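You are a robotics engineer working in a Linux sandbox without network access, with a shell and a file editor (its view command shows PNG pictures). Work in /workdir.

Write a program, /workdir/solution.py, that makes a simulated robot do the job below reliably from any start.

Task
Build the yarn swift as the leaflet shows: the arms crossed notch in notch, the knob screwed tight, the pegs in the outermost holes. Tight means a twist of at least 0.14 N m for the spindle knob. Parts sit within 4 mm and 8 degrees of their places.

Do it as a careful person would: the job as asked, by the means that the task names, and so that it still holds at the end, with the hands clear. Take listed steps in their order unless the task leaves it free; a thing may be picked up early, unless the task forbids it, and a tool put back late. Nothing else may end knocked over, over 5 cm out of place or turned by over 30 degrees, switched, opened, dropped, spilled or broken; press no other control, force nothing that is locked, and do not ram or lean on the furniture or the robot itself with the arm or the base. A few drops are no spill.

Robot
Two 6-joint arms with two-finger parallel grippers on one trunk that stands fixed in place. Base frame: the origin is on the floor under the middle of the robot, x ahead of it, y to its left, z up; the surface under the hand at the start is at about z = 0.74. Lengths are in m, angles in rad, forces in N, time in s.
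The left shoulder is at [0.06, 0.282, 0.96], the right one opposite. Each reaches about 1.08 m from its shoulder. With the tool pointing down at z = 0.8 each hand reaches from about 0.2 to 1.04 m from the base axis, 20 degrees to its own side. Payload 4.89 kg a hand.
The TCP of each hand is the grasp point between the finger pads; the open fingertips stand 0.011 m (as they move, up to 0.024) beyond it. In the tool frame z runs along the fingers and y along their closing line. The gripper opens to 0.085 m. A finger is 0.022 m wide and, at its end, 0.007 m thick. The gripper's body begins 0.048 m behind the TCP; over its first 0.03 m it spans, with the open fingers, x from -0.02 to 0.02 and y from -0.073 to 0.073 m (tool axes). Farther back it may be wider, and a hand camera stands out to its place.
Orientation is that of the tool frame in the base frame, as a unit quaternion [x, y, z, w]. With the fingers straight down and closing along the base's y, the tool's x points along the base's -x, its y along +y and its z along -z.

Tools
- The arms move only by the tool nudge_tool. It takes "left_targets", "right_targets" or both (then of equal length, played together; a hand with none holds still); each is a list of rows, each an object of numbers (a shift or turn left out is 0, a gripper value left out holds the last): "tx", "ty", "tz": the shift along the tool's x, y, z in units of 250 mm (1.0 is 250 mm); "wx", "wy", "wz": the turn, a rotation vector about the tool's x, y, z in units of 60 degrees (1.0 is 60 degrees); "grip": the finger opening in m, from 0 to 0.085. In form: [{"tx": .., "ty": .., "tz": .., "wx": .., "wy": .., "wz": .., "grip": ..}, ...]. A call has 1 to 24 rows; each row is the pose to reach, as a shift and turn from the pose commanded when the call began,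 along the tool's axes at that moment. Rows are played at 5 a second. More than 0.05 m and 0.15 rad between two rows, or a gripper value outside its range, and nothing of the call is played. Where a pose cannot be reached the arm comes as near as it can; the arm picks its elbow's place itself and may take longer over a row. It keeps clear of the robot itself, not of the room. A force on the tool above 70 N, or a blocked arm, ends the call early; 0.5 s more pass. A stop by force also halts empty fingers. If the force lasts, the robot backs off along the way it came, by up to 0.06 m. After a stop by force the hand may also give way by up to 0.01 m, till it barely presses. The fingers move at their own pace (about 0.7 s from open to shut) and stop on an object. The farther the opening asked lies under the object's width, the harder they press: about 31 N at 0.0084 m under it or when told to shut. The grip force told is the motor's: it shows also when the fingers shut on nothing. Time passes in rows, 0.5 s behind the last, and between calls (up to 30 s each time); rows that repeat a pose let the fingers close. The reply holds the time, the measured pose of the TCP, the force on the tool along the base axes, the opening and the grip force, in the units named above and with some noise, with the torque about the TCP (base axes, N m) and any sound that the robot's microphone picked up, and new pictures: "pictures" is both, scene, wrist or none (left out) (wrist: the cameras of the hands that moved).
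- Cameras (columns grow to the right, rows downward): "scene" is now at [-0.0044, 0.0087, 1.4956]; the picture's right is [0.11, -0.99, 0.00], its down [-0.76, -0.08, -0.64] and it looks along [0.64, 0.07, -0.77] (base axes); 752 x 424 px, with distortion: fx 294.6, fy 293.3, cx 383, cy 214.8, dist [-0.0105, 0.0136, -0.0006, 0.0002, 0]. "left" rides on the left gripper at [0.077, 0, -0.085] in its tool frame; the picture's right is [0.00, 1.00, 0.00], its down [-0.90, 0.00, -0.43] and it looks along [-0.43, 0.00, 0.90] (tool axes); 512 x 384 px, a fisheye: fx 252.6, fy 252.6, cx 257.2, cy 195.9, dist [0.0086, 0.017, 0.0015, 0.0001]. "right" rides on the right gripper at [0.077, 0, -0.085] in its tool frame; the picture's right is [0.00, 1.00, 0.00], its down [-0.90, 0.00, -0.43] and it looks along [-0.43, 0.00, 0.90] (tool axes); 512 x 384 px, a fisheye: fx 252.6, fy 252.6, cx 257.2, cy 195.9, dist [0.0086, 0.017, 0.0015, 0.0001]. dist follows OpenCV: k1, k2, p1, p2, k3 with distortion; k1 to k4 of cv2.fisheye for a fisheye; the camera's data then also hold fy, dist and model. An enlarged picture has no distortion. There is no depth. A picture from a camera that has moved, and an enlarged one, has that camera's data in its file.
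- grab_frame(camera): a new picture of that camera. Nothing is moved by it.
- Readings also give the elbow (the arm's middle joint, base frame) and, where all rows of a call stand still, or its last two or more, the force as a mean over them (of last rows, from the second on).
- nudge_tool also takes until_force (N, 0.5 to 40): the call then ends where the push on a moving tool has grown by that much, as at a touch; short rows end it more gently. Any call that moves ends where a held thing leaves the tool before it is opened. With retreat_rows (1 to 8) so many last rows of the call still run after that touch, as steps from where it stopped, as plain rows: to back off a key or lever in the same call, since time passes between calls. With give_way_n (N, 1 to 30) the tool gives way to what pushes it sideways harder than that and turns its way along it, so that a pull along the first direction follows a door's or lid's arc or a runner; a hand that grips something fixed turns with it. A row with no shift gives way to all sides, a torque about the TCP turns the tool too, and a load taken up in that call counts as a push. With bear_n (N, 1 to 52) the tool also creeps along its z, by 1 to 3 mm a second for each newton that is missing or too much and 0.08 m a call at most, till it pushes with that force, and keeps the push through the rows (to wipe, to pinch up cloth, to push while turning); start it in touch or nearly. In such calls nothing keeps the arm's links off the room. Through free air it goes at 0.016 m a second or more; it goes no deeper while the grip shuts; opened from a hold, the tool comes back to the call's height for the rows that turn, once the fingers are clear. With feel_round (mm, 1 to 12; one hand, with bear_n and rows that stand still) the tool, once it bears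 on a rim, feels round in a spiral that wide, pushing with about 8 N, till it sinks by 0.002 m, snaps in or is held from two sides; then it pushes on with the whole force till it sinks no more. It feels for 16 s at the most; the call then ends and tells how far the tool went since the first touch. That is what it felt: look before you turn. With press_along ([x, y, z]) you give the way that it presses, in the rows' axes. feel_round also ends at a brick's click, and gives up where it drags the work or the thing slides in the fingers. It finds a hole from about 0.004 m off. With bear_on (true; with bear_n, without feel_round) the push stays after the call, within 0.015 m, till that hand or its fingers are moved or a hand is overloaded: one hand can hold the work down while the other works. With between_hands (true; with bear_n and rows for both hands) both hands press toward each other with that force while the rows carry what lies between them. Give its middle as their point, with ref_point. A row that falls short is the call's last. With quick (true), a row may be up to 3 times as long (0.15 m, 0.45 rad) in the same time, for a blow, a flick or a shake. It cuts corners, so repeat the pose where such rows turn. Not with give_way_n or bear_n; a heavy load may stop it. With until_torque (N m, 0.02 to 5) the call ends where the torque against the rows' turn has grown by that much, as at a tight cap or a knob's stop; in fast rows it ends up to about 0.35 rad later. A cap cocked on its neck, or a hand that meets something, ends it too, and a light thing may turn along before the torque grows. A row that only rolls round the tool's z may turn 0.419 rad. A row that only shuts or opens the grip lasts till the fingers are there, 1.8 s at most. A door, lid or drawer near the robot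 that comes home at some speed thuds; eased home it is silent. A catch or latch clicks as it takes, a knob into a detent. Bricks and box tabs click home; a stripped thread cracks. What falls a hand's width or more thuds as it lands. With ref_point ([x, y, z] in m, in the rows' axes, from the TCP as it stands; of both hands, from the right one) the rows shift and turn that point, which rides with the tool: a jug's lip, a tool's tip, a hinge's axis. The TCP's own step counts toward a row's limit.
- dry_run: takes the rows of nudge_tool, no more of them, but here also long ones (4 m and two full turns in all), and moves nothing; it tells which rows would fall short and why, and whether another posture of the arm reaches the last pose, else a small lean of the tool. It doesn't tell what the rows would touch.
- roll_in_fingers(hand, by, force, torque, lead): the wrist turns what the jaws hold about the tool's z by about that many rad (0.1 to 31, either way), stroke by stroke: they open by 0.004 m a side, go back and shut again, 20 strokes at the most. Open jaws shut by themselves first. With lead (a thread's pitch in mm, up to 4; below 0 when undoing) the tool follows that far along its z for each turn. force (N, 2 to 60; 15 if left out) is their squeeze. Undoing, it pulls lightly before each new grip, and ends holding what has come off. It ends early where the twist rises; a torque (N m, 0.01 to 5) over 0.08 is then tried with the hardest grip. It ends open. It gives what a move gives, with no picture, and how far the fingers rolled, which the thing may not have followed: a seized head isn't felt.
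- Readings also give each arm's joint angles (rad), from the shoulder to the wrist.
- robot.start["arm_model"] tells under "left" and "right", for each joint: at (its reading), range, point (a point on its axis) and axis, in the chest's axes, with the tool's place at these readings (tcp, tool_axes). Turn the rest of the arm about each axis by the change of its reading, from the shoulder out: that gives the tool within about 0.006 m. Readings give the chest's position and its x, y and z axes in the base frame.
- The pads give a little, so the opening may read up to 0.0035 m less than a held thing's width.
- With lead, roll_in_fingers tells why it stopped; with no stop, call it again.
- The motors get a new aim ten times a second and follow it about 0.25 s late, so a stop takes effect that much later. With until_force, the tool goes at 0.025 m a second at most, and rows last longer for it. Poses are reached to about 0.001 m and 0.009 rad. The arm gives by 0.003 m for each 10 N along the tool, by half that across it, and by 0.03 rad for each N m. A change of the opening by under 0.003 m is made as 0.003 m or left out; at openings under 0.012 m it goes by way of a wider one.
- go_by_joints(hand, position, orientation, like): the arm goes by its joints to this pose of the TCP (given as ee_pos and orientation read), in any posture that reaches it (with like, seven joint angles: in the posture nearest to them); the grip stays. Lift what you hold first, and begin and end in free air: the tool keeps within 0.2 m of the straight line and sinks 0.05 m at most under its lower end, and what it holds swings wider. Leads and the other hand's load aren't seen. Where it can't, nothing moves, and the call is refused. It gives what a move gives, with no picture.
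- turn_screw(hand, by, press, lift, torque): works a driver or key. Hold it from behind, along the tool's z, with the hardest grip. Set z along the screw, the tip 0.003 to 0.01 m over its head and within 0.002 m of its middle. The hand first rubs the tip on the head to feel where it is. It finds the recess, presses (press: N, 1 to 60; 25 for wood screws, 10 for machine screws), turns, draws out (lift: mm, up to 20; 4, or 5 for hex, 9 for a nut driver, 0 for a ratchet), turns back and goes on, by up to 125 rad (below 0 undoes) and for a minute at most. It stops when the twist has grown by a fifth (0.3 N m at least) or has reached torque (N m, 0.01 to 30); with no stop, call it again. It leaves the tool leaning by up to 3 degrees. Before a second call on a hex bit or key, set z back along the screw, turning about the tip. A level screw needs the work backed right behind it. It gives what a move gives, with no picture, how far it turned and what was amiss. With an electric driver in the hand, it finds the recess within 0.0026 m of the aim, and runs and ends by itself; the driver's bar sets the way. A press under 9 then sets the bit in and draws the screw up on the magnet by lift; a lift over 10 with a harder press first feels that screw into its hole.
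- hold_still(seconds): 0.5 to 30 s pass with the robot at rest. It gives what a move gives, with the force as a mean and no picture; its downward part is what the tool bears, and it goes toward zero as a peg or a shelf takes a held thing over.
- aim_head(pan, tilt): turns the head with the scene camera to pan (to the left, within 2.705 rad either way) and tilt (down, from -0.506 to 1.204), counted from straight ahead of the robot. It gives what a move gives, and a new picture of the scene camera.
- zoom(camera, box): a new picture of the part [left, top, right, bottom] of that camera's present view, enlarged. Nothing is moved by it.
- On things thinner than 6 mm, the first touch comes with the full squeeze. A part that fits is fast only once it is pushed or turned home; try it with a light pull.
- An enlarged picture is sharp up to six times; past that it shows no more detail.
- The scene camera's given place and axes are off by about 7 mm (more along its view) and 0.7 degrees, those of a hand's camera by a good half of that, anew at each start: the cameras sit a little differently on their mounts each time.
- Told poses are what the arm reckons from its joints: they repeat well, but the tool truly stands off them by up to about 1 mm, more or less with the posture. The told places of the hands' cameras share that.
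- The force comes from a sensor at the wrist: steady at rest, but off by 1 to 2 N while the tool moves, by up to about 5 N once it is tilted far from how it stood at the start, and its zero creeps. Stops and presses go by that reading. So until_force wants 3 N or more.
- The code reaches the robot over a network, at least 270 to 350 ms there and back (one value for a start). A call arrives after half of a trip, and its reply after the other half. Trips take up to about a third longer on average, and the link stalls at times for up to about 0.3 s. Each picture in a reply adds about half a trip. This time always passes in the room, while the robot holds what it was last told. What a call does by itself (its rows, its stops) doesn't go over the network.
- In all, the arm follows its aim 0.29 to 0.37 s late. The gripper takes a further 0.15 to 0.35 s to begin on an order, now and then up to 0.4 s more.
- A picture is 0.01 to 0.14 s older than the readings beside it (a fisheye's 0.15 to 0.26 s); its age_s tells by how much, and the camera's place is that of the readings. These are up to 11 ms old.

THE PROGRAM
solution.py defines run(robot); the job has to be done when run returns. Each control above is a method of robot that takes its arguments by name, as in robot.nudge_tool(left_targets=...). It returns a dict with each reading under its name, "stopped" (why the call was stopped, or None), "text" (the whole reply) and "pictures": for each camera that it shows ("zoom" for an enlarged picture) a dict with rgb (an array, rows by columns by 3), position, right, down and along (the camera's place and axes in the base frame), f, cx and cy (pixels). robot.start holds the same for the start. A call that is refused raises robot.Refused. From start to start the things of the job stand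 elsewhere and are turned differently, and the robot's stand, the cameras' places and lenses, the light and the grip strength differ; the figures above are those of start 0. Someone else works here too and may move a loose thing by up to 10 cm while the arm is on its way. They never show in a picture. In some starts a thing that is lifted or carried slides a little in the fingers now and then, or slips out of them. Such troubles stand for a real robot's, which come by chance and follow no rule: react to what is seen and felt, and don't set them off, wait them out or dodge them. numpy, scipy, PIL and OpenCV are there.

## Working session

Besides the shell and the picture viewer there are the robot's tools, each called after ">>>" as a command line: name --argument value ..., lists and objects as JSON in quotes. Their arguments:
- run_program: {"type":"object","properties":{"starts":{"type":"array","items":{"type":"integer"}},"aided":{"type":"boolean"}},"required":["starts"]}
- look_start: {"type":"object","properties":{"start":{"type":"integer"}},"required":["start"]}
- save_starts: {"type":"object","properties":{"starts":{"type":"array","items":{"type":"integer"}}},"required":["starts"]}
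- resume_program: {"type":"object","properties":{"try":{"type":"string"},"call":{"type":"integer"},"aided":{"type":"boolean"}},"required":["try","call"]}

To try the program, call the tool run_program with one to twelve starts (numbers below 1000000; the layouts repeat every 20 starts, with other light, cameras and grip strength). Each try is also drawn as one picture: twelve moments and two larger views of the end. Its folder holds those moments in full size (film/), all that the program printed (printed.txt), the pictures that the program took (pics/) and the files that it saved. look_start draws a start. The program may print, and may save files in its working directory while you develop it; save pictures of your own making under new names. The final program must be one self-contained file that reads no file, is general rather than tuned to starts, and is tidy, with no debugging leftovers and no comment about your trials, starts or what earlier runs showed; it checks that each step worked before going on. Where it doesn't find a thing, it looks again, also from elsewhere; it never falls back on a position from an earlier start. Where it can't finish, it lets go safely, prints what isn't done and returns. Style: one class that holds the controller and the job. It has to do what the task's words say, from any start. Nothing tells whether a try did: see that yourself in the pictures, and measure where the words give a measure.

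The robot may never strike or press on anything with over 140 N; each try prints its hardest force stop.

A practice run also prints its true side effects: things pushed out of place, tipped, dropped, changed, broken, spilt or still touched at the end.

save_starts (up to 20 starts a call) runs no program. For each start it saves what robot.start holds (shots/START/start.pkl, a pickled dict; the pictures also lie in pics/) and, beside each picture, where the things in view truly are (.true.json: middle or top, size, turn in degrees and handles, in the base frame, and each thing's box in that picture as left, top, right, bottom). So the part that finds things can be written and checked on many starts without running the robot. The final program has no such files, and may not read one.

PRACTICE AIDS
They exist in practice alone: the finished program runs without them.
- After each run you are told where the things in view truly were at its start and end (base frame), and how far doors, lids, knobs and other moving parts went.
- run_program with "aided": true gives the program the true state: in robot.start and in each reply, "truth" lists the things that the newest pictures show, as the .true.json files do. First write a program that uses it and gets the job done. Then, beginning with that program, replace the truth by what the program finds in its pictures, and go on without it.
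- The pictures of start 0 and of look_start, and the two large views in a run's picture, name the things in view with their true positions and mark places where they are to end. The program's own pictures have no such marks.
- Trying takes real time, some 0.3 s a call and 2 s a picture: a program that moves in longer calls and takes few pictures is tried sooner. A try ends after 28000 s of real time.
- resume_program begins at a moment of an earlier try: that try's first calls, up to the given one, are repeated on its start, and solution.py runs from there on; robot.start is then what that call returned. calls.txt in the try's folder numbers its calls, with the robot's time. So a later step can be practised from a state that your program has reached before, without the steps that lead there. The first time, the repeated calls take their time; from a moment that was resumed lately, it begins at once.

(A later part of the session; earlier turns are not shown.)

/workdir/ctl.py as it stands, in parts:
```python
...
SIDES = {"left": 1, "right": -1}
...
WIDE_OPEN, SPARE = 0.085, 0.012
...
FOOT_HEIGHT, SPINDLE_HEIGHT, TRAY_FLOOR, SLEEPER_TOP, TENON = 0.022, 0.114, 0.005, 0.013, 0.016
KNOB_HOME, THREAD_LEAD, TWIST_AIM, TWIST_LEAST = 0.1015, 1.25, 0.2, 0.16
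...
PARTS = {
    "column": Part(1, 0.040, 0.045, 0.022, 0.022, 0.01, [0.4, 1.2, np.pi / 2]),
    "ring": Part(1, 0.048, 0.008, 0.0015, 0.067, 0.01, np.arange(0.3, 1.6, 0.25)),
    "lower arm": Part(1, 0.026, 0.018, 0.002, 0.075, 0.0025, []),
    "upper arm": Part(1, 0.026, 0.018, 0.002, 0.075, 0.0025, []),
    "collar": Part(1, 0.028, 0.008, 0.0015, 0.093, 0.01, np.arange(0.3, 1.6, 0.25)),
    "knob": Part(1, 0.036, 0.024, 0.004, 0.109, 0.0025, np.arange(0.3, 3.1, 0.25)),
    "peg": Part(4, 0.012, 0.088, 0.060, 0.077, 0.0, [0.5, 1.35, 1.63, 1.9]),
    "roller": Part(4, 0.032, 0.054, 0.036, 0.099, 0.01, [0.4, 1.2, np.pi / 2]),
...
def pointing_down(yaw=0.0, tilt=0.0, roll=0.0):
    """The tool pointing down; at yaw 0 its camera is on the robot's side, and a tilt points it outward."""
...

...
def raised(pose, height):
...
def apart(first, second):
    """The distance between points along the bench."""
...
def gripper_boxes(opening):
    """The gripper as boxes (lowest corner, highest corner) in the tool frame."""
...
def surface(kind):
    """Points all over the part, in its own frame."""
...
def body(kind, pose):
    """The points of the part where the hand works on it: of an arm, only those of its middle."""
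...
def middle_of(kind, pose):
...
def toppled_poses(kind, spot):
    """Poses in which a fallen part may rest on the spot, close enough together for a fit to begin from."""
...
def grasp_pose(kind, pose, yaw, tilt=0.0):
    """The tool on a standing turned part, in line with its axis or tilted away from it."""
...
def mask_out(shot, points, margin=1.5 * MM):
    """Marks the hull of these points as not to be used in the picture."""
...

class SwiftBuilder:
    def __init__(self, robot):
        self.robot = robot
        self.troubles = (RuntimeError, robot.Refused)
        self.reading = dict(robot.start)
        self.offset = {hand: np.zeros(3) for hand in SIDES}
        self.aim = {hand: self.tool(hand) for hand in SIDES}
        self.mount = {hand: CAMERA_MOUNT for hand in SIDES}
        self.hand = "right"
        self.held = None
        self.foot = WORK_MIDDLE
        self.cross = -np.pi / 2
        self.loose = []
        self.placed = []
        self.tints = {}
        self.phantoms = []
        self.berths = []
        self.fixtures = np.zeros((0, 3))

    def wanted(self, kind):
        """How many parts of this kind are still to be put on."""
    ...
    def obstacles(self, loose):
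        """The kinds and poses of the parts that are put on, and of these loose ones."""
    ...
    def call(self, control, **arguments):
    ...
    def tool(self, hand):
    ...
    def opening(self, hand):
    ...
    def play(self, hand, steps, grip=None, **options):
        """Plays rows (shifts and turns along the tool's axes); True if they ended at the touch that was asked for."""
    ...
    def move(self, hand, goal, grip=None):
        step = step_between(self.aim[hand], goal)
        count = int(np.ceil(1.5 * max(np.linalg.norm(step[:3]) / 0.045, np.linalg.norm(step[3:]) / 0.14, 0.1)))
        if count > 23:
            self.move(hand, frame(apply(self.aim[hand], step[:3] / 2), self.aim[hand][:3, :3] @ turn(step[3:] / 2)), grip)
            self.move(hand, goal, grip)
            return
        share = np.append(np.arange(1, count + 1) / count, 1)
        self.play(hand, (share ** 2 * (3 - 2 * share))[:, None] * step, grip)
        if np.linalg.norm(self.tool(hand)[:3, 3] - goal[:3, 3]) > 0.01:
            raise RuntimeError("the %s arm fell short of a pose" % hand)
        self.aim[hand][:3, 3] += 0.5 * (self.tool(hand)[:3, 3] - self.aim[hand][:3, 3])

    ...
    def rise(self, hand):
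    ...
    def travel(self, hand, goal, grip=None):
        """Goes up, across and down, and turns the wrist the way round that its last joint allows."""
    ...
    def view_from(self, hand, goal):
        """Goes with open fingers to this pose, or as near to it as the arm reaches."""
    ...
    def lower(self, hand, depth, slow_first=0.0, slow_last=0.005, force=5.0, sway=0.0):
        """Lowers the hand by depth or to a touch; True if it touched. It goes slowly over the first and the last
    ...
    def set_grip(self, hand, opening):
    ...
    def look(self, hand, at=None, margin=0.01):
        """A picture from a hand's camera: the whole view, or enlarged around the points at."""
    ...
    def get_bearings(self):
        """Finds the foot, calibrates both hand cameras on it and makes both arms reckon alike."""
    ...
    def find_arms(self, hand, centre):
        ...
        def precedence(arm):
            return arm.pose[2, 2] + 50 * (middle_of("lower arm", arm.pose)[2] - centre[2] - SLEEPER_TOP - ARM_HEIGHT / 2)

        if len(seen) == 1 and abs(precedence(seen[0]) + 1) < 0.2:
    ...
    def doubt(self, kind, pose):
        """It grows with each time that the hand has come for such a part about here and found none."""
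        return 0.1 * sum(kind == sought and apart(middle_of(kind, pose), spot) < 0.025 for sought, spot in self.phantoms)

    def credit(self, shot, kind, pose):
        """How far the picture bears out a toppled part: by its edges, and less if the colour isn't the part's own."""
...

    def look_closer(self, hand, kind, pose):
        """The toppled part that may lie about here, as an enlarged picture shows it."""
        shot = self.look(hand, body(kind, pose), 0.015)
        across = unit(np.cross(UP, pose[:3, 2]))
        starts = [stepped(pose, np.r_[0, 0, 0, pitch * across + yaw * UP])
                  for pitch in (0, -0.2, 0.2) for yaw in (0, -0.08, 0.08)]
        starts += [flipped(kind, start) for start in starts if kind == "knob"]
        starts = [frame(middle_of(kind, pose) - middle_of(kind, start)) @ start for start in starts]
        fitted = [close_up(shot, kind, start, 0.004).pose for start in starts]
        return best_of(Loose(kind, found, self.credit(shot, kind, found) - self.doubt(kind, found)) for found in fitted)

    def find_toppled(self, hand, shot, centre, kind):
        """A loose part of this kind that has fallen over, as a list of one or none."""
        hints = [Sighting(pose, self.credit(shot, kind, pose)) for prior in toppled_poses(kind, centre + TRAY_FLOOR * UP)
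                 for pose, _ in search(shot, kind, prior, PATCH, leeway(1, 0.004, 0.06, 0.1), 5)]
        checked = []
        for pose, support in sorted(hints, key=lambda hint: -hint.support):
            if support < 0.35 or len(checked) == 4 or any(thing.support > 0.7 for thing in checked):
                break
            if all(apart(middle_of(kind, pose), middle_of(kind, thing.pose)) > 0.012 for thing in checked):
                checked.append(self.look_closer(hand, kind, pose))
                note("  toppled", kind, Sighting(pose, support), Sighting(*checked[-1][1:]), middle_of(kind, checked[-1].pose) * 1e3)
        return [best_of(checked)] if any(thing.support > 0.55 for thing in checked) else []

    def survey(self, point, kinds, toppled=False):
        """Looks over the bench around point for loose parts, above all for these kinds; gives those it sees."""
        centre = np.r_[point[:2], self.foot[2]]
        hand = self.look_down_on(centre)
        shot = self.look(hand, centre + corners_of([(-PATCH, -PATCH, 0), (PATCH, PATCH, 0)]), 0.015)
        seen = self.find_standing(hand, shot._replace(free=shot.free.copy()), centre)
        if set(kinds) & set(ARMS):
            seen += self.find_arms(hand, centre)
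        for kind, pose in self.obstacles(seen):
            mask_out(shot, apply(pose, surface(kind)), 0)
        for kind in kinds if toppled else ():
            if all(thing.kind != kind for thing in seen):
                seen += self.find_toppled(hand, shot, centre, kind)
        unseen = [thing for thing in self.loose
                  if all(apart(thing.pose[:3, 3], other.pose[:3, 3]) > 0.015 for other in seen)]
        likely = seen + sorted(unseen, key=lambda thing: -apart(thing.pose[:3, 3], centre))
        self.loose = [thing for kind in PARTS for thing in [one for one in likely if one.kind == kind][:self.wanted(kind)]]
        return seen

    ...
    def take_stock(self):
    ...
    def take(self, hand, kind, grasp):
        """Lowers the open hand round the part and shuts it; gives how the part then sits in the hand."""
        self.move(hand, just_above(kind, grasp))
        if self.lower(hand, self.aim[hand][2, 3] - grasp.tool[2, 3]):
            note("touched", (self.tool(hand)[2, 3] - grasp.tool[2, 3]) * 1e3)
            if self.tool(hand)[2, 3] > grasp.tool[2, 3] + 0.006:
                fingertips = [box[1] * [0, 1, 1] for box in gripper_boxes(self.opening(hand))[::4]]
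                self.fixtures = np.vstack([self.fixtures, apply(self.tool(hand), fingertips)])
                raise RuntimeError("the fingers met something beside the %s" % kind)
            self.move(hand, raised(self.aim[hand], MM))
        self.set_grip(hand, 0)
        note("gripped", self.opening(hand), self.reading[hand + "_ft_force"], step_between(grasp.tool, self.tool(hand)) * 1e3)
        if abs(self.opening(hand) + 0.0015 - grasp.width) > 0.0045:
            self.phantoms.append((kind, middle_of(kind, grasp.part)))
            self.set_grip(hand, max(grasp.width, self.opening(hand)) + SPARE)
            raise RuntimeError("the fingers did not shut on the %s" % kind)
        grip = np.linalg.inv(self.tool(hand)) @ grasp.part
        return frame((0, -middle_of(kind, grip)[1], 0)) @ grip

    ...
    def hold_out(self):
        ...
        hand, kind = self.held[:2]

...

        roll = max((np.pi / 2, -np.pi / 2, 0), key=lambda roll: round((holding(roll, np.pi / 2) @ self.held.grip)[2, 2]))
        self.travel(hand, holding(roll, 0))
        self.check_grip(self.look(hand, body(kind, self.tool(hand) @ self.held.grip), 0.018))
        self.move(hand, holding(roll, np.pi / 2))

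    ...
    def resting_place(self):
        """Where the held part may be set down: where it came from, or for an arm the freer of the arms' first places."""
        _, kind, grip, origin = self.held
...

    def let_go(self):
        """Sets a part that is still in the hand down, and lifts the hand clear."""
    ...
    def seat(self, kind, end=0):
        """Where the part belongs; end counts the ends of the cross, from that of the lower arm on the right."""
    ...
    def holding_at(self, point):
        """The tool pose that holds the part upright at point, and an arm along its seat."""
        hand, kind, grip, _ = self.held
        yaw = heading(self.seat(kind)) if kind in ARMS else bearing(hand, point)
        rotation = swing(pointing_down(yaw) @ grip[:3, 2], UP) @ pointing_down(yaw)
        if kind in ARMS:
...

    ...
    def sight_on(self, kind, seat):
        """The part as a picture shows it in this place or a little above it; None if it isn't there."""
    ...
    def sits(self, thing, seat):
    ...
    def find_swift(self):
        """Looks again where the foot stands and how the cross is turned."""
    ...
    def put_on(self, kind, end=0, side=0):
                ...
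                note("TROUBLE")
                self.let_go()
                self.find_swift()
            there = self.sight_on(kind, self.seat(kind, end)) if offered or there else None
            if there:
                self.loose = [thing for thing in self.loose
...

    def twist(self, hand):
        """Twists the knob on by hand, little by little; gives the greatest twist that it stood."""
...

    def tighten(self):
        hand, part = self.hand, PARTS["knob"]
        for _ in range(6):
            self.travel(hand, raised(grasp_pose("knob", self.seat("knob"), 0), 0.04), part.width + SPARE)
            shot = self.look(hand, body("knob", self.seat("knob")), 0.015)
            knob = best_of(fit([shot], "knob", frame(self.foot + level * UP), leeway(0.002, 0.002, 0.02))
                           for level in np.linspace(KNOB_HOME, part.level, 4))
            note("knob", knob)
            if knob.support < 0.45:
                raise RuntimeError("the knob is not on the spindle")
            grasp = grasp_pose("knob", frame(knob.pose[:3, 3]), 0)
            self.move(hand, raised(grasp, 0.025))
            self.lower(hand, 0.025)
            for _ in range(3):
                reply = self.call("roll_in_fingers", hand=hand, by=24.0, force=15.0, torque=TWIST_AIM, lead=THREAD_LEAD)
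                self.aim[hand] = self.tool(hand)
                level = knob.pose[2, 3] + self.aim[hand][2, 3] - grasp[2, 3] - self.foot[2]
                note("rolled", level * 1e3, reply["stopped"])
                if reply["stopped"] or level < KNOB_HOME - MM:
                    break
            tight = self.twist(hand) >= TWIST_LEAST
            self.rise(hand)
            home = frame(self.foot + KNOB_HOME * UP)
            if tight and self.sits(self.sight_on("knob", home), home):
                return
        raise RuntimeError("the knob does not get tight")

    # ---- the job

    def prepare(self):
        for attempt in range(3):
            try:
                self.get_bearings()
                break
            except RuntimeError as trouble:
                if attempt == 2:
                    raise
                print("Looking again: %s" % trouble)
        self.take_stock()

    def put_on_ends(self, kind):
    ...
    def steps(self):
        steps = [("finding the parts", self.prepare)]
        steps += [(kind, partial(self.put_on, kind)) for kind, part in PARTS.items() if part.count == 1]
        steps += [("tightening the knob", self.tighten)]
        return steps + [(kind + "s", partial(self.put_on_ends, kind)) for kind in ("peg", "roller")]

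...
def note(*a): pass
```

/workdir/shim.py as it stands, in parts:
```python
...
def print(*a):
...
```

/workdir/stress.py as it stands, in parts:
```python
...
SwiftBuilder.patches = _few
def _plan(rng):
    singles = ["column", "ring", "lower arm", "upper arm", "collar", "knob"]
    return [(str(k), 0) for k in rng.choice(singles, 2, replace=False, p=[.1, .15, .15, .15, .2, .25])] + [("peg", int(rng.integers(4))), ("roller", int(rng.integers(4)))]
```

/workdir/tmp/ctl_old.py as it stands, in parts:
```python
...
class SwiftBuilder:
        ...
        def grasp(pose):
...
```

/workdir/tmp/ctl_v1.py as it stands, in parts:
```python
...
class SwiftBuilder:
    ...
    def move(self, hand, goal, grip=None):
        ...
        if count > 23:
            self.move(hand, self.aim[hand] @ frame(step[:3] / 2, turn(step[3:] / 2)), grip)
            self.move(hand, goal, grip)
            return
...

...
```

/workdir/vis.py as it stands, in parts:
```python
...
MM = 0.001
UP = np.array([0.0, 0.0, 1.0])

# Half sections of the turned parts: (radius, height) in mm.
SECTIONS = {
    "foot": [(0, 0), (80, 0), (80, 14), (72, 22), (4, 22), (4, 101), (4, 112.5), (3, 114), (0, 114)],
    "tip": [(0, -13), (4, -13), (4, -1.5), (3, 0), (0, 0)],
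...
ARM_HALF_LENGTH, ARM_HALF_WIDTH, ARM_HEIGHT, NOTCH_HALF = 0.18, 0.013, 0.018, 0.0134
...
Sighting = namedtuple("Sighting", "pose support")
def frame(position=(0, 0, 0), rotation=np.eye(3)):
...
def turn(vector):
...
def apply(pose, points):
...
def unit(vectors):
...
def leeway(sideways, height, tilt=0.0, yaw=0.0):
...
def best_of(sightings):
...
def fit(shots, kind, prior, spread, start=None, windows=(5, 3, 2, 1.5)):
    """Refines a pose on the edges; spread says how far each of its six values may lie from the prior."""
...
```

```bash
cd /workdir; cp ctl.py tmp/ctl_021.py; cp vis.py tmp/vis_021.py; python3 - <<'E'
s=open('ctl.py').read()
def rep(a,b):
    global s
    assert s.count(a)==1,a
    s=s.replace(a,b)
rep('''        shot = self.look(hand, body(kind, pose), 0.015)
        across = unit(np.cross(UP, pose[:3, 2]))
''','''        shot = self.look(hand, body(kind, pose), 0.015)
        self.mask_known(shot, [])
        across = unit(np.cross(UP, pose[:3, 2]))
''')
rep('''        for kind, pose in self.obstacles(seen):
            mask_out(shot, apply(pose, surface(kind)), 0)
        for kind in kinds if toppled''','''        self.mask_known(shot, seen)
        for kind in kinds if toppled''')
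rep('''    def look_closer(self, hand, kind, pose):''','''    def mask_known(self, shot, loose):
        for kind, pose in self.obstacles(loose):
            mask_out(shot, apply(pose, surface(kind)), 0)

    def look_closer(self, hand, kind, pose):''')
rep('''        return [best_of(checked)] if any(thing.support > 0.55 for thing in checked) else []
''','''        for yaw in (0.0, 1.2, -1.2):
            if checked and 0.36 < best_of(checked).support <= 0.55:
                pose = best_of(checked).pose
                self.view_from(hand, frame(middle_of(kind, pose) + 0.06 * UP, pointing_down(yaw)))
                checked.append(self.look_closer(hand, kind, pose))
                note("  again", kind, Sighting(*checked[-1][1:]), middle_of(kind, checked[-1].pose) * 1e3)
        return [best_of(checked)] if any(thing.support > 0.55 for thing in checked) else []
''')
rep('''        if self.lower(hand, self.aim[hand][2, 3] - grasp.tool[2, 3]):
            note("touched", (self.tool(hand)[2, 3] - grasp.tool[2, 3]) * 1e3)
            if self.tool(hand)[2, 3] > grasp.tool[2, 3] + 0.006:
                fingertips = [box[1] * [0, 1, 1] for box in gripper_boxes(self.opening(hand))[::4]]
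                self.fixtures = np.vstack([self.fixtures, apply(self.tool(hand), fingertips)])
                raise RuntimeError("the fingers met something beside the %s" % kind)
''','''        if self.lower(hand, self.aim[hand][2, 3] - grasp.tool[2, 3]):
            note("touched", (self.tool(hand)[2, 3] - grasp.tool[2, 3]) * 1e3)
            if self.tool(hand)[2, 3] > grasp.tool[2, 3] + min(0.006, grasp.width / 2):
                fingertips = [box[1] * [0, 1, 1] for box in gripper_boxes(self.opening(hand))[::4]]
                self.fixtures = np.vstack([self.fixtures, apply(self.tool(hand), fingertips)])
                raise RuntimeError("the fingers met something beside the %s" % kind)
''')
rep('''0.077, 0.0, [0.5, 1.35, 1.63, 1.9])''','''0.077, 0.0, [0.5, 1.35, 1.63, 1.77, 1.9])''')
open('ctl.py','w').write(s)
E
cat state.py; cat stress2.py; grep -h "Trouble\|Stopped" runs/0{12,13,14,15,16,17,18,20}_*/printed.txt | sort | uniq -c | sort -rn | head -30; ls runs | tail -40 | tr '\n' ' '
```

```text
"""state.py RUN CALL body.py : solution.py that goes on from that call with the controller's state of then"""
import rp,sys,pickle,base64,io,contextlib,os,subprocess,numpy as np
run,call='runs/'+sys.argv[1],int(sys.argv[2])
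cache='tmp/state_%s_%d.pkl'%(sys.argv[1],call)
def get(run,call):
    m=rp.module(run+'/solution.py'); m.note=lambda *a:None; rob=rp.Fake(run,call); b=m.SwiftBuilder(rob)
    with contextlib.redirect_stdout(io.StringIO()):
        try: b.build()
        except rp.End: pass
    placed=getattr(b,'placed',None)
    if placed is None: placed=[(k,0) for k in m.PARTS if m.PARTS[k].count==1 and not b.wanted[k]]
    return dict(offset=b.offset,mount=b.mount,hand=b.hand,foot=b.foot,cross=b.cross,loose=[tuple(t) for t in b.loose],placed=placed,fixtures=b.fixtures,held=tuple(b.held) if b.held else None,lens={h:{k:v for k,v in rob.start['pictures'][h].items() if k!='rgb'} for h in ('left','right')})
if not os.path.exists(cache): pickle.dump(get(run,call),open(cache,'wb'))
import zlib
blob=base64.b64encode(zlib.compress(open(cache,'rb').read())).decode()
open('tmp/x.py','w').write('''
import base64 as _b64, zlib as _z
def _restore(rec):
    b=SwiftBuilder(rec); s=_pickle.loads(_z.decompress(_b64.b64decode("%s")))
    b.__dict__.update(s); b.loose=[Loose(*t) for t in b.loose]; b.held=Held(*b.held) if b.held else None
    rec.start['pictures']={h:dict(p,rgb=np.zeros((384,512,3),np.uint8)) for h,p in s['lens'].items()}
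    b.aim={h:b.tool(h) for h in SIDES}
    return b
def _run(rec):
    _body(_restore(rec))
'''%blob+open(sys.argv[3]).read())
subprocess.run(['python3','build.py','tmp/x.py'])
# practice only: lets the arms fall, to exercise the recovery
_pick = SwiftBuilder.pick
_seen = {}
def _stress_pick(self, thing, end):
    if not _seen:
        _seen["rng"] = np.random.default_rng(int(abs(self.foot[0] * 1e6 + self.foot[1] * 1e7)))
        _seen["plan"] = ["lower arm"] * 2 + ["upper arm"] * 2
    _pick(self, thing, end)
    hand, kind = self.held[:2]
    if kind in _seen["plan"] and self.held.grip[2, 2] < -0.7:
        _seen["plan"].remove(kind)
        rng = _seen["rng"]
        goal = raised(self.aim[hand], rng.uniform(0.06, 0.12))
        goal[0, 3] = max(goal[0, 3], self.foot[0] - 0.2) + 0.01
        goal = stepped(goal, np.r_[0, 0, 0, rng.normal(0, 0.04, 2), 0])
        self.move(hand, leaned(hand, goal))
        note("DROP", kind, goal[:3, 3] * 1e3)
        self.set_grip(hand, self.opening(hand) + 0.012)
        self.set_grip(hand, 0)
        self.set_grip(hand, 0)
SwiftBuilder.pick = _stress_pick
_patches = SwiftBuilder.patches
def _few(self):
    points = _patches(self)
    if not _seen: return points
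    return sorted(points, key=lambda p: apart(p, self.aim[self.hand][:3, 3]))[:3]
SwiftBuilder.patches = _few
_steps = SwiftBuilder.steps
SwiftBuilder.steps = lambda self: _steps(self)[:5]
     18 Trouble with the lower arm: the fingers did not shut on the lower arm
     16 Trouble with the peg: the fingers met something beside the peg
     13 Trouble with the lower arm: the lower arm has left the fingers
      7 Trouble with the upper arm: the upper arm has left the fingers
      6 Trouble with the peg: the peg has left the fingers
      6 Trouble with the column: the column has left the fingers
      5 Trouble with the upper arm: the upper arm does not go home
      5 Trouble with the ring: the ring has left the fingers
      4 Trouble with the roller: the roller has left the fingers
      4 Trouble with the lower arm: the fingers met something beside the lower arm
      3 Trouble with the lower arm: the lower arm is not where it was
      3 Trouble with the knob: the knob has left the fingers
      3 Trouble with the collar: the collar has left the fingers
      2 Trouble with the upper arm: the fingers met something beside the upper arm
      2 Trouble with the roller: the fingers met something beside the roller
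      2 Trouble with the knob: the knob is not where it was
      2 Stopped: the peg could not be put on. Not done: pegs, rollers.
      2 Stopped: the lower arm could not be put on. Not done: lower arm, upper arm, collar, knob, tightening the knob, pegs, rollers.
      2 Stopped: no loose lower arm is to be seen. Not done: lower arm, upper arm, collar, knob, tightening the knob, pegs, rollers.
      1 Trouble with the roller: the roller is not where it was
      1 Trouble with the roller: the left arm fell short of a pose
      1 Trouble with the ring: the ring is not where it was
      1 Trouble with the peg: the peg is not where it was
      1 Trouble with the peg: the fingers did not shut on the peg
      1 Trouble with the lower arm: the place for the lower arm is not where it was
      1 Trouble with the column: the column is not where it was
      1 Stopped: no loose upper arm is to be seen. Not done: upper arm, collar, knob, tightening the knob, pegs, rollers.
      1 Stopped: no loose peg is to be seen. Not done: pegs, rollers.
      1 Stopped: no loose lower arm is to be seen. Not done: lower arm, upper arm.
      1 Stopped: no loose knob is to be seen. Not done: knob, tightening the knob, pegs, rollers.
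016_start12 016_start13 016_start14 016_start6 017_start11 017_start12 017_start13 017_start18 017_start19 017_start6 018_start12 018_start14 018_start19 018_start6 019_start0 019_start10 019_start2 019_start5 019_start7 019_start9 020_start20 020_start21 020_start22 020_start23 020_start24 020_start25 020_start26 020_start27 020_start28 020_start29 021_start0 021_start11 021_start13 021_start14 021_start16 021_start17 021_start18 021_start5 021_start7 021_start9 
```

```bash
cd /workdir; cat > build.py <<'E'
import sys,re
v=open('vis.py').read(); c=open('ctl.py').read().split('#BEGIN\n')[1].split('#END')[0]
head,body=v.split('\n\n# Half sections',1)
s=v+'\n\n'+c
if sys.argv[1:]==['final']:
    s=re.sub(r'(?m)^ *note\(.*\n','',s); assert 'note(' not in s
    compile(s,'solution.py','exec')
    for i,l in enumerate(s.split('\n'),1):
        if len(l)>120: print('long',i,len(l),l.strip()[:70])
else:
    s+=open('shim.py').read()
    if len(sys.argv)>1: s+=open(sys.argv[1]).read()
open('solution.py','w').write(s)
E
python3 build.py final; wc solution.py
```

```text
long 689 122 self.move(hand, frame(apply(self.aim[hand], step[:3] / 2), self.aim[ha
long 895 121 return arm.pose[2, 2] + 50 * (middle_of("lower arm", arm.pose)[2] - ce
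long 936 121 return 0.1 * sum(kind == sought and apart(middle_of(kind, pose), spot)
long 962 121 hints = [Sighting(pose, self.credit(shot, kind, pose)) for prior in to
long 992 123 self.loose = [thing for kind in PARTS for thing in [one for one in lik
long 1127 121 roll = max((np.pi / 2, -np.pi / 2, 0), key=lambda roll: round((holding
long 1168 121 """Where the held part may be set down: where it came from, or for an 
 1411  9059 74568 solution.py
```

```bash
cd /workdir; python3 - <<'E'
s=open('ctl.py').read()
def rep(a,b):
    global s
    assert s.count(a)==1,a
    s=s.replace(a,b)
rep('''            self.move(hand, frame(apply(self.aim[hand], step[:3] / 2), self.aim[hand][:3, :3] @ turn(step[3:] / 2)), grip)
''','''            self.move(hand, self.aim[hand] @ frame(step[:3] / 2, turn(step[3:] / 2)), grip)
''')
rep('''            return arm.pose[2, 2] + 50 * (middle_of("lower arm", arm.pose)[2] - centre[2] - SLEEPER_TOP - ARM_HEIGHT / 2)
''','''            lift = middle_of("lower arm", arm.pose)[2] - centre[2] - SLEEPER_TOP - ARM_HEIGHT / 2
            return arm.pose[2, 2] + 50 * lift
''')
rep('''        return 0.1 * sum(kind == sought and apart(middle_of(kind, pose), spot) < 0.025 for sought, spot in self.phantoms)
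''','''        middle = middle_of(kind, pose)
        return 0.1 * sum(kind == sought and apart(middle, spot) < 0.025 for sought, spot in self.phantoms)
''')
rep('''        hints = [Sighting(pose, self.credit(shot, kind, pose)) for prior in toppled_poses(kind, centre + TRAY_FLOOR * UP)
''','''        hints = [Sighting(pose, self.credit(shot, kind, pose))
                 for prior in toppled_poses(kind, centre + TRAY_FLOOR * UP)
''')
rep('''        """A loose part of this kind that has fallen over, as a list of one or none."""
''','''        """A loose part of this kind that has fallen over, as a list of one or none. Where the pictures leave a doubt,
        the hand goes near and looks from several sides."""
''')
rep('''        self.loose = [thing for kind in PARTS for thing in [one for one in likely if one.kind == kind][:self.wanted(kind)]]
''','''        self.loose = [thing for kind in PARTS
                      for thing in [one for one in likely if one.kind == kind][:self.wanted(kind)]]
''')
rep('''        roll = max((np.pi / 2, -np.pi / 2, 0), key=lambda roll: round((holding(roll, np.pi / 2) @ self.held.grip)[2, 2]))
''','''        hand, kind = self.held[:2]
        roll = max((np.pi / 2, -np.pi / 2, 0), key=lambda roll: round((holding(roll, np.pi / 2) @ grip)[2, 2]))
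'''.split('\n',1)[1])
rep('''        hand, kind = self.held[:2]

        def holding(roll, tilt):''','''        hand, kind, grip, _ = self.held

        def holding(roll, tilt):''')
rep('''self.look(hand, body(kind, self.tool(hand) @ self.held.grip), 0.018))
        self.move(hand, holding''','''self.look(hand, body(kind, self.tool(hand) @ grip), 0.018))
        self.move(hand, holding''')
rep('''"""Where the held part may be set down: where it came from, or for an arm the freer of the arms' first places."""''',
    '''"""Where the held part may be set down: where it came from, or for an arm the freer of the arms' berths."""''')
# robustness: steps that can be done anew
rep('''        self.set_grip(hand, 0)
        for _ in range(12):
            self.play(hand, np.outer([0.01, 0.02, 0.02, 0.02], [0, 0, 0, 0, 0, 1]))
            greatest = max(greatest, self.reading[hand + "_torque"][2] - rest)
            note("twist", self.reading[hand + "_torque"][2] - rest)
            if greatest >= TWIST_AIM:
                break
        self.set_grip(hand, PARTS["knob"].width + SPARE)
        return greatest
''','''        try:
            self.set_grip(hand, 0)
            for _ in range(12):
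                self.play(hand, np.outer([0.01, 0.02, 0.02, 0.02], [0, 0, 0, 0, 0, 1]))
                greatest = max(greatest, self.reading[hand + "_torque"][2] - rest)
                note("twist", self.reading[hand + "_torque"][2] - rest)
                if greatest >= TWIST_AIM:
                    break
        finally:
            self.set_grip(hand, PARTS["knob"].width + SPARE)
        return greatest
''')
rep('''    def tighten(self):
        hand, part = self.hand, PARTS["knob"]
        for _ in range(6):
            self.travel(hand, raised(grasp_pose("knob", self.seat("knob"), 0), 0.04), part.width + SPARE)
            shot = self.look(hand, body("knob", self.seat("knob")), 0.015)
            knob = best_of(fit([shot], "knob", frame(self.foot + level * UP), leeway(0.002, 0.002, 0.02))
                           for level in np.linspace(KNOB_HOME, part.level, 4))
            note("knob", knob)
            if knob.support < 0.45:
                raise RuntimeError("the knob is not on the spindle")
            grasp = grasp_pose("knob", frame(knob.pose[:3, 3]), 0)
            self.move(hand, raised(grasp, 0.025))
            self.lower(hand, 0.025)
            for _ in range(3):
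                reply = self.call("roll_in_fingers", hand=hand, by=24.0, force=15.0, torque=TWIST_AIM, lead=THREAD_LEAD)
                self.aim[hand] = self.tool(hand)
                level = knob.pose[2, 3] + self.aim[hand][2, 3] - grasp[2, 3] - self.foot[2]
                note("rolled", level * 1e3, reply["stopped"])
                if reply["stopped"] or level < KNOB_HOME - MM:
                    break
            tight = self.twist(hand) >= TWIST_LEAST
            self.rise(hand)
            home = frame(self.foot + KNOB_HOME * UP)
            if tight and self.sits(self.sight_on("knob", home), home):
                return
        raise RuntimeError("the knob does not get tight")

    # ---- the job

    def prepare(self):
        for attempt in range(3):
            try:
                self.get_bearings()
                break
            except RuntimeError as trouble:
                if attempt == 2:
                    raise
                print("Looking again: %s" % trouble)
        self.take_stock()
''','''    def tighten(self):
        """Screws the knob down, feels that it is tight and sees that it has come home."""
        hand, part, home = self.hand, PARTS["knob"], frame(self.foot + KNOB_HOME * UP)
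        self.travel(hand, raised(grasp_pose("knob", self.seat("knob"), 0), 0.04), part.width + SPARE)
        shot = self.look(hand, body("knob", self.seat("knob")), 0.015)
        knob = best_of(fit([shot], "knob", frame(self.foot + level * UP), leeway(0.002, 0.002, 0.02))
                       for level in np.linspace(KNOB_HOME, part.level, 4))
        note("knob", knob)
        if knob.support < 0.45:
            self.find_swift()
            raise RuntimeError("the knob is not seen on the spindle")
        grasp = grasp_pose("knob", frame(knob.pose[:3, 3]), 0)
        self.move(hand, raised(grasp, 0.025))
        self.lower(hand, 0.025)
        for _ in range(3):
            reply = self.call("roll_in_fingers", hand=hand, by=24.0, force=15.0, torque=TWIST_AIM, lead=THREAD_LEAD)
            self.aim[hand] = self.tool(hand)
            level = knob.pose[2, 3] + self.aim[hand][2, 3] - grasp[2, 3] - self.foot[2]
            note("rolled", level * 1e3, reply["stopped"])
            if reply["stopped"] or level < KNOB_HOME - MM:
                break
        tight = self.twist(hand) >= TWIST_LEAST
        self.rise(hand)
        if not (tight and self.sits(self.sight_on("knob", home), home)):
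            raise RuntimeError("the knob is not tight")

    # ---- the job

    def persist(self, action, tries=3):
        """Does the action, and after a trouble does it anew."""
        for _ in range(tries - 1):
            try:
                return action()
            except self.troubles as trouble:
                print("Once more, as %s" % trouble)
                note("TROUBLE")
        return action()
''')
rep('''        steps = [("finding the parts", self.prepare)]
''','''        steps = [("finding the foot", partial(self.persist, self.get_bearings)),
                 ("finding the parts", partial(self.persist, self.take_stock))]
''')
rep('''[("tightening the knob", self.tighten)]''','''[("tightening the knob", partial(self.persist, self.tighten, 6))]''')
rep('''        self.find_swift()
        side = SIDES[self.hand]''','''        self.persist(self.find_swift)
        side = SIDES[self.hand]''')
rep('''                self.let_go()
                self.find_swift()
            there = self.sight_on(kind, self.seat(kind, end)) if offered or there else None
''','''                self.let_go()
                self.persist(self.find_swift)
            there = self.persist(partial(self.sight_on, kind, self.seat(kind, end))) if offered or there else None
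''')
rep('''self.troubles = (RuntimeError, robot.Refused)''','''self.troubles = (RuntimeError, ValueError, cv2.error, robot.Refused)''')
rep('''class SwiftBuilder:
''','''class SwiftBuilder:
    """Controls both arms and their cameras, and builds the swift with them."""

''')
open('ctl.py','w').write(s)
v=open('vis.py').read()
v='''"""Builds the yarn swift: column, ring, crossed arms, collar and knob on the spindle, then pegs and rollers.

Every part is found by fitting the edges of its shape to pictures, and is seen to sit before the next one is taken.
"""
'''+v
open('vis.py','w').write(v)
E
python3 build.py final; sed -i 's/\[:5\]$/[:6]/' stress2.py
cat > stress3.py <<'E'
exec(open('/workdir/stress.py').read()) if False else None
E
rm stress3.py; python3 - <<'E'
s=open('/workdir/stress.py').read()
s=s.replace('[:7]','[:11]').split('def _plan')[0]+'''def _plan(rng):
    return [("peg", int(k)) for k in rng.choice(4, 2, replace=False)]
'''
open('/workdir/stress3.py','w').write(s)
E
python3 build.py stress3.py; grep -n "def hold_out" -A14 solution.py
```

```text
1146:    def hold_out(self):
1147-        """Holds a toppled part out between the arms with the hand level, which turns it upright by a quarter."""
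1148-        hand, kind, grip, _ = self.held
1149-
1150-        def holding(roll, tilt):
1151-            rotation = pointing_down(bearing(hand, MEETING_POINT), tilt) @ turn(roll * UP)
1152-            return frame(MEETING_POINT - rotation @ middle_of(kind, self.held.grip), rotation)
1153-
1154-        roll = max((np.pi / 2, -np.pi / 2, 0), key=lambda roll: round((holding(roll, np.pi / 2) @ grip)[2, 2]))
1155-        self.travel(hand, holding(roll, 0))
1156-        self.check_grip(self.look(hand, body(kind, self.tool(hand) @ grip), 0.018))
1157-        self.move(hand, holding(roll, np.pi / 2))
1158-
1159-    def hand_over(self, end):
1160-        """Takes the part that one hand holds out from above with the other one."""
```

>>> run_program --starts '[11,16,3,6,8,12,19,4]' --aided true

```text
start 11: the program ran to its end; ended at 953 s after 370 calls; force stops 0; side effects: none; picture: runs/022_start11/film.png
truly, at the start (base frame, m): swift foot middle [0.61, 0.088, 0.797], turned -90.0 degrees; spindle column middle [0.488, 0.392, 0.767], turned -79.0 degrees; thrust ring middle [0.469, 0.49, 0.749], turned -79.0 degrees; nylon collar middle [0.632, -0.335, 0.749], turned -32.0 degrees; swift arm middle [0.41, 0.088, 0.762], turned -90.0 degrees; swift arm middle [0.46, 0.088, 0.762], turned -90.0 degrees; swift peg middle [0.558, 0.502, 0.791], turned -79.0 degrees; yarn roller middle [0.636, 0.518, 0.772], turned -79.0 degrees; swift peg middle [0.576, 0.414, 0.791], turned -79.0 degrees; yarn roller middle [0.654, 0.43, 0.772], turned -79.0 degrees; swift peg middle [0.55, -0.197, 0.791], turned -90.0 degrees; yarn roller middle [0.676, -0.219, 0.772], turned 71.0 degrees; swift peg middle [0.55, -0.287, 0.791], turned -90.0 degrees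; yarn roller middle [0.607, -0.265, 0.772], turned 61.0 degrees; spindle knob middle [0.44, -0.254, 0.757], turned -15.0 degrees; swift peg tray middle [0.55, -0.242, 0.751], turned -90.0 degrees
truly, at the end (base frame, m): swift foot middle [0.61, 0.088, 0.797], turned -90.0 degrees; spindle column middle [0.611, 0.088, 0.784], turned -97.0 degrees; thrust ring middle [0.611, 0.088, 0.811], turned -97.0 degrees; nylon collar middle [0.61, 0.088, 0.837], turned 99.0 degrees; swift arm middle [0.61, 0.087, 0.824], turned -90.0 degrees; swift arm middle [0.61, 0.088, 0.824], turned 0.0 degrees; swift peg middle [0.61, 0.253, 0.861], turned -48.0 degrees; yarn roller middle [0.61, 0.252, 0.866], turned -82.0 degrees; swift peg middle [0.775, 0.088, 0.861], turned -93.0 degrees; yarn roller middle [0.775, 0.088, 0.866], turned -93.0 degrees; swift peg middle [0.445, 0.088, 0.861], turned 175.0 degrees; yarn roller middle [0.609, -0.078, 0.866], turned 87.0 degrees; swift peg middle [0.609, -0.078, 0.861], turned -70.0 degrees; yarn roller middle [0.445, 0.088, 0.866], turned 108.0 degrees; spindle knob middle [0.61, 0.088, 0.854], turned 109.0 degrees; spindle parts tray middle [0.567, 0.458, 0.751], turned -79.0 degrees
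Trouble with the knob: the fingers did not shut on the knob
Trouble with the peg: the peg has left the fingers
Trouble with the peg: the peg has left the fingers
The swift is built.
real 1783 cpu 108

start 16: the program ran to its end; ended at 891 s after 355 calls; force stops 0; side effects: none; picture: runs/022_start16/film.png
truly, at the start (base frame, m): 
truly, at the end (base frame, m): swift foot middle [0.642, 0.037, 0.797], turned -91.0 degrees; spindle column middle [0.642, 0.037, 0.784], turned -124.0 degrees; thrust ring middle [0.642, 0.037, 0.811], turned -120.0 degrees; nylon collar middle [0.642, 0.037, 0.837], turned -44.0 degrees; swift arm middle [0.642, 0.037, 0.824], turned -90.0 degrees; swift arm middle [0.641, 0.037, 0.824], turned 0.0 degrees; swift peg middle [0.807, 0.038, 0.861], turned -153.0 degrees; yarn roller middle [0.641, 0.201, 0.866], turned -107.0 degrees; swift peg middle [0.641, 0.202, 0.861], turned -160.0 degrees; yarn roller middle [0.806, 0.038, 0.866], turned -116.0 degrees; swift peg middle [0.477, 0.036, 0.861], turned -55.0 degrees; yarn roller middle [0.643, -0.128, 0.866], turned -69.0 degrees; swift peg middle [0.643, -0.128, 0.861], turned -75.0 degrees; yarn roller middle [0.477, 0.037, 0.866], turned -168.0 degrees; spindle knob middle [0.642, 0.037, 0.854], turned 14.0 degrees; spindle parts tray middle [0.616, 0.391, 0.751], turned -98.0 degrees
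Trouble with the peg: the peg has left the fingers
Trouble with the peg: the peg has left the fingers
The swift is built.
real 1682 cpu 55

start 3: the program ran to its end; ended at 980 s after 359 calls; force stops 0; side effects: none; picture: runs/022_start3/film.png
truly, at the start (base frame, m): 
truly, at the end (base frame, m): swift foot middle [0.71, 0.088, 0.797], turned -90.0 degrees; spindle column middle [0.71, 0.088, 0.784], turned -103.0 degrees; thrust ring middle [0.71, 0.088, 0.811], turned -102.0 degrees; nylon collar middle [0.71, 0.088, 0.837], turned -11.0 degrees; swift arm middle [0.71, 0.088, 0.824], turned -90.0 degrees; swift arm middle [0.71, 0.088, 0.824], turned -1.0 degrees; swift peg middle [0.875, 0.086, 0.861], turned -100.0 degrees; yarn roller middle [0.71, 0.252, 0.866], turned -89.0 degrees; swift peg middle [0.71, 0.253, 0.861], turned -67.0 degrees; yarn roller middle [0.874, 0.086, 0.866], turned -100.0 degrees; swift peg middle [0.709, -0.078, 0.861], turned -73.0 degrees; yarn roller middle [0.545, 0.09, 0.866], turned 103.0 degrees; swift peg middle [0.545, 0.09, 0.861], turned -9.0 degrees; yarn roller middle [0.709, -0.078, 0.866], turned 161.0 degrees; spindle knob middle [0.71, 0.088, 0.854], turned -112.0 degrees; spindle parts tray middle [0.666, 0.443, 0.751], turned -86.0 degrees
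Trouble with the peg: the peg has left the fingers
Trouble with the peg: the peg has left the fingers
The swift is built.
real 1763 cpu 97

start 6: the program ran to its end; ended at 1024 s after 377 calls; force stops 0; side effects: none; picture: runs/022_start6/film.png
truly, at the start (base frame, m): swift foot middle [0.66, -0.062, 0.797], turned -90.0 degrees; spindle column middle [0.501, 0.262, 0.767], turned -90.0 degrees; thrust ring middle [0.502, 0.362, 0.749], turned -90.0 degrees; nylon collar middle [0.538, -0.386, 0.749], turned 14.0 degrees; swift arm middle [0.462, -0.057, 0.762], turned -91.0 degrees; swift arm middle [0.512, -0.058, 0.762], turned -91.0 degrees; swift peg middle [0.592, 0.357, 0.791], turned -90.0 degrees; yarn roller middle [0.672, 0.357, 0.772], turned -90.0 degrees; swift peg middle [0.591, 0.267, 0.791], turned -90.0 degrees; yarn roller middle [0.671, 0.267, 0.772], turned -90.0 degrees; swift peg middle [0.6, -0.347, 0.791], turned -90.0 degrees; yarn roller middle [0.509, -0.321, 0.772], turned -129.0 degrees; swift peg middle [0.6, -0.437, 0.791], turned -90.0 degrees; yarn roller middle [0.654, -0.4, 0.772], turned -54.0 degrees; spindle knob middle [0.535, -0.489, 0.757], turned -140.0 degrees; spindle parts tray middle [0.592, 0.312, 0.751], turned -90.0 degrees
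truly, at the end (base frame, m): swift foot middle [0.66, -0.062, 0.797], turned -90.0 degrees; spindle column middle [0.66, -0.062, 0.784], turned -118.0 degrees; thrust ring middle [0.66, -0.062, 0.811], turned -122.0 degrees; nylon collar middle [0.66, -0.062, 0.837], turned 54.0 degrees; swift arm middle [0.66, -0.062, 0.824], turned -90.0 degrees; swift arm middle [0.66, -0.062, 0.824], turned 0.0 degrees; swift peg middle [0.495, -0.062, 0.861], turned -126.0 degrees; yarn roller middle [0.659, 0.102, 0.866], turned -107.0 degrees; swift peg middle [0.659, 0.103, 0.861], turned -108.0 degrees; yarn roller middle [0.494, -0.062, 0.866], turned -126.0 degrees; swift peg middle [0.66, -0.227, 0.861], turned -85.0 degrees; yarn roller middle [0.66, -0.226, 0.866], turned -123.0 degrees; swift peg middle [0.825, -0.062, 0.861], turned -135.0 degrees; yarn roller middle [0.825, -0.062, 0.866], turned -39.0 degrees; spindle knob middle [0.66, -0.062, 0.854], turned -24.0 degrees; spindle parts tray middle [0.592, 0.312, 0.751], turned -90.0 degrees
Trouble with the peg: the peg has left the fingers
Trouble with the peg: the fingers met something beside the peg
Trouble with the peg: the peg has left the fingers
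The swift is built.
real 1873 cpu 142

start 8: the program ran to its end; ended at 972 s after 364 calls; force stops 0; side effects: none; picture: runs/022_start8/film.png
truly, at the start (base frame, m): swift foot middle [0.76, 0.038, 0.797], turned -90.0 degrees; spindle column middle [0.643, 0.333, 0.767], turned -86.0 degrees; thrust ring middle [0.637, 0.432, 0.749], turned -86.0 degrees; nylon collar middle [0.626, -0.196, 0.749], turned -177.0 degrees; swift arm middle [0.557, 0.035, 0.762], turned -88.0 degrees; swift arm middle [0.607, 0.037, 0.762], turned -88.0 degrees; swift peg middle [0.727, 0.433, 0.791], turned -86.0 degrees; yarn roller middle [0.807, 0.439, 0.772], turned -86.0 degrees; swift peg middle [0.733, 0.344, 0.791], turned -86.0 degrees; yarn roller middle [0.813, 0.349, 0.772], turned -86.0 degrees; swift peg middle [0.7, -0.247, 0.791], turned -90.0 degrees; yarn roller middle [0.799, -0.291, 0.772], turned 6.0 degrees; swift peg middle [0.7, -0.337, 0.791], turned -90.0 degrees; yarn roller middle [0.669, -0.294, 0.772], turned -23.0 degrees; spindle knob middle [0.604, -0.323, 0.757], turned -25.0 degrees; swift peg tray middle [0.7, -0.292, 0.751], turned -90.0 degrees
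truly, at the end (base frame, m): swift foot middle [0.76, 0.038, 0.797], turned -90.0 degrees; spindle column middle [0.76, 0.038, 0.784], turned -105.0 degrees; thrust ring middle [0.76, 0.038, 0.811], turned -105.0 degrees; nylon collar middle [0.76, 0.038, 0.837], turned -63.0 degrees; swift arm middle [0.76, 0.037, 0.824], turned -91.0 degrees; swift arm middle [0.76, 0.038, 0.824], turned -1.0 degrees; swift peg middle [0.761, 0.203, 0.861], turned 145.0 degrees; yarn roller middle [0.925, 0.036, 0.866], turned -102.0 degrees; swift peg middle [0.925, 0.036, 0.861], turned -102.0 degrees; yarn roller middle [0.761, 0.202, 0.866], turned -93.0 degrees; swift peg middle [0.595, 0.04, 0.861], turned -83.0 degrees; yarn roller middle [0.595, 0.04, 0.866], turned 51.0 degrees; swift peg middle [0.758, -0.128, 0.861], turned -70.0 degrees; yarn roller middle [0.758, -0.128, 0.866], turned -10.0 degrees; spindle knob middle [0.76, 0.038, 0.854], turned 9.0 degrees; spindle parts tray middle [0.73, 0.389, 0.751], turned -86.0 degrees
Trouble with the peg: the peg has left the fingers
Trouble with the peg: the peg has left the fingers
The swift is built.
real 1739 cpu 96

start 12: the program ran to its end; ended at 1274 s after 384 calls; force stops 0; side effects: none; picture: runs/022_start12/film.png
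truly, at the start (base frame, m): swift foot middle [0.61, -0.012, 0.797], turned -90.0 degrees; spindle column middle [0.49, 0.298, 0.767], turned -86.0 degrees; thrust ring middle [0.484, 0.398, 0.749], turned -86.0 degrees; nylon collar middle [0.428, -0.275, 0.749], turned 115.0 degrees; swift arm middle [0.417, -0.01, 0.762], turned -92.0 degrees; swift arm middle [0.467, -0.012, 0.762], turned -92.0 degrees; swift peg middle [0.574, 0.399, 0.791], turned -86.0 degrees; yarn roller middle [0.654, 0.404, 0.772], turned -86.0 degrees; swift peg middle [0.579, 0.309, 0.791], turned -86.0 degrees; yarn roller middle [0.659, 0.314, 0.772], turned -86.0 degrees; swift peg middle [0.55, -0.297, 0.791], turned -90.0 degrees; yarn roller middle [0.622, -0.32, 0.772], turned -177.0 degrees; swift peg middle [0.55, -0.387, 0.791], turned -90.0 degrees; yarn roller middle [0.664, -0.397, 0.772], turned 59.0 degrees; spindle knob middle [0.577, -0.435, 0.757], turned -142.0 degrees; spindle parts tray middle [0.577, 0.354, 0.751], turned -86.0 degrees
truly, at the end (base frame, m): swift foot middle [0.61, -0.012, 0.797], turned -90.0 degrees; spindle column middle [0.61, -0.012, 0.784], turned -113.0 degrees; thrust ring middle [0.61, -0.011, 0.811], turned -112.0 degrees; nylon collar middle [0.61, -0.012, 0.837], turned 137.0 degrees; swift arm middle [0.609, -0.012, 0.824], turned -90.0 degrees; swift arm middle [0.61, -0.012, 0.824], turned 0.0 degrees; swift peg middle [0.574, 0.399, 0.791], turned -86.0 degrees; yarn roller middle [0.654, 0.404, 0.772], turned -86.0 degrees; swift peg middle [0.579, 0.309, 0.791], turned -86.0 degrees; yarn roller middle [0.659, 0.314, 0.772], turned -86.0 degrees; swift peg middle [0.591, -0.319, 0.754], turned 169.0 degrees; yarn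 roller middle [0.621, -0.316, 0.772], turned -160.0 degrees; swift peg middle [0.609, -0.178, 0.861], turned -93.0 degrees; yarn roller middle [0.664, -0.397, 0.772], turned 59.0 degrees; spindle knob middle [0.61, -0.012, 0.854], turned -31.0 degrees; spindle parts tray middle [0.577, 0.354, 0.751], turned -86.0 degrees
Trouble with the peg: the peg has left the fingers
Trouble with the peg: the peg has left the fingers
Trouble with the peg: the fingers met something beside the peg
Trouble with the peg: stopped in row 3 (right hand): the held thing left the tool; the commanded pose is now the measured one
Trouble with the peg: stopped in row 4 (right hand): the held thing left the tool; the commanded pose is now the measured one
Trouble with the peg: stopped in row 3 (right hand): the held thing left the tool; the commanded pose is now the measured one
Trouble with the peg: stopped in row 3 (right hand): the held thing left the tool; the commanded pose is now the measured one
Trouble with the peg: stopped in row 4 (right hand): the held thing left the tool; the commanded pose is now the measured one
Trouble with the peg: the fingers met something beside the peg
Trouble with the peg: stopped in row 3 (right hand): the held thing left the tool; the commanded pose is now the measured one
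Trouble with the peg: the fingers met something beside the peg
Stopped: the peg could not be put on. Not done: pegs, rollers.
real 2266 cpu 429

start 19: the program ran to its end; ended at 978 s after 368 calls; force stops 0; side effects: none; picture: runs/022_start19/film.png
truly, at the start (base frame, m): 
truly, at the end (base frame, m): swift foot middle [0.66, -0.062, 0.797], turned -90.0 degrees; spindle column middle [0.66, -0.062, 0.784], turned -112.0 degrees; thrust ring middle [0.66, -0.062, 0.811], turned -112.0 degrees; nylon collar middle [0.66, -0.062, 0.837], turned -117.0 degrees; swift arm middle [0.66, -0.063, 0.824], turned -90.0 degrees; swift arm middle [0.66, -0.062, 0.824], turned 0.0 degrees; swift peg middle [0.661, 0.103, 0.861], turned 168.0 degrees; yarn roller middle [0.495, -0.061, 0.866], turned -118.0 degrees; swift peg middle [0.495, -0.061, 0.861], turned -118.0 degrees; yarn roller middle [0.661, 0.102, 0.866], turned -99.0 degrees; swift peg middle [0.825, -0.064, 0.861], turned -61.0 degrees; yarn roller middle [0.825, -0.064, 0.866], turned -7.0 degrees; swift peg middle [0.658, -0.228, 0.861], turned -85.0 degrees; yarn roller middle [0.659, -0.227, 0.866], turned 119.0 degrees; spindle knob middle [0.66, -0.062, 0.854], turned 22.0 degrees; spindle parts tray middle [0.607, 0.317, 0.751], turned -83.0 degrees
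Trouble with the peg: the peg has left the fingers
Trouble with the peg: the peg has left the fingers
The swift is built.
real 1781 cpu 101

start 4: the program ran to its end; ended at 967 s after 383 calls; force stops 0; side effects: none; picture: runs/022_start4/film.png
truly, at the start (base frame, m): swift foot middle [0.61, 0.088, 0.797], turned -90.0 degrees; spindle column middle [0.473, 0.423, 0.767], turned -95.0 degrees; thrust ring middle [0.481, 0.523, 0.749], turned -95.0 degrees; nylon collar middle [0.425, -0.271, 0.749], turned 101.0 degrees; swift arm middle [0.42, 0.087, 0.762], turned -88.0 degrees; swift arm middle [0.47, 0.089, 0.762], turned -88.0 degrees; swift peg middle [0.571, 0.511, 0.791], turned -95.0 degrees; yarn roller middle [0.65, 0.504, 0.772], turned -95.0 degrees; swift peg middle [0.563, 0.421, 0.791], turned -95.0 degrees; yarn roller middle [0.643, 0.415, 0.772], turned -95.0 degrees; swift peg middle [0.543, -0.21, 0.791], turned -87.0 degrees; yarn roller middle [0.48, -0.225, 0.772], turned -55.0 degrees; swift peg middle [0.547, -0.3, 0.791], turned -87.0 degrees; yarn roller middle [0.671, -0.288, 0.772], turned -23.0 degrees; spindle knob middle [0.481, -0.331, 0.757], turned 146.0 degrees; swift peg tray middle [0.545, -0.255, 0.751], turned -87.0 degrees
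truly, at the end (base frame, m): swift foot middle [0.61, 0.088, 0.797], turned -90.0 degrees; spindle column middle [0.61, 0.088, 0.784], turned -132.0 degrees; thrust ring middle [0.61, 0.088, 0.811], turned -113.0 degrees; nylon collar middle [0.61, 0.088, 0.837], turned 140.0 degrees; swift arm middle [0.609, 0.087, 0.824], turned -89.0 degrees; swift arm middle [0.61, 0.088, 0.824], turned 1.0 degrees; swift peg middle [0.607, 0.252, 0.861], turned -140.0 degrees; yarn roller middle [0.607, 0.252, 0.866], turned -98.0 degrees; swift peg middle [0.775, 0.089, 0.861], turned -110.0 degrees; yarn roller middle [0.774, 0.089, 0.866], turned -112.0 degrees; swift peg middle [0.445, 0.086, 0.861], turned -31.0 degrees; yarn roller middle [0.611, -0.078, 0.866], turned -35.0 degrees; swift peg middle [0.611, -0.078, 0.861], turned -67.0 degrees; yarn roller middle [0.446, 0.086, 0.866], turned 17.0 degrees; spindle knob middle [0.61, 0.088, 0.854], turned 126.0 degrees; spindle parts tray middle [0.567, 0.466, 0.751], turned -95.0 degrees
Trouble with the column: the column has left the fingers
Trouble with the column: the column has left the fingers
Trouble with the peg: the peg has left the fingers
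Trouble with the peg: the peg has left the fingers
The swift is built.
real 1732 cpu 62
```

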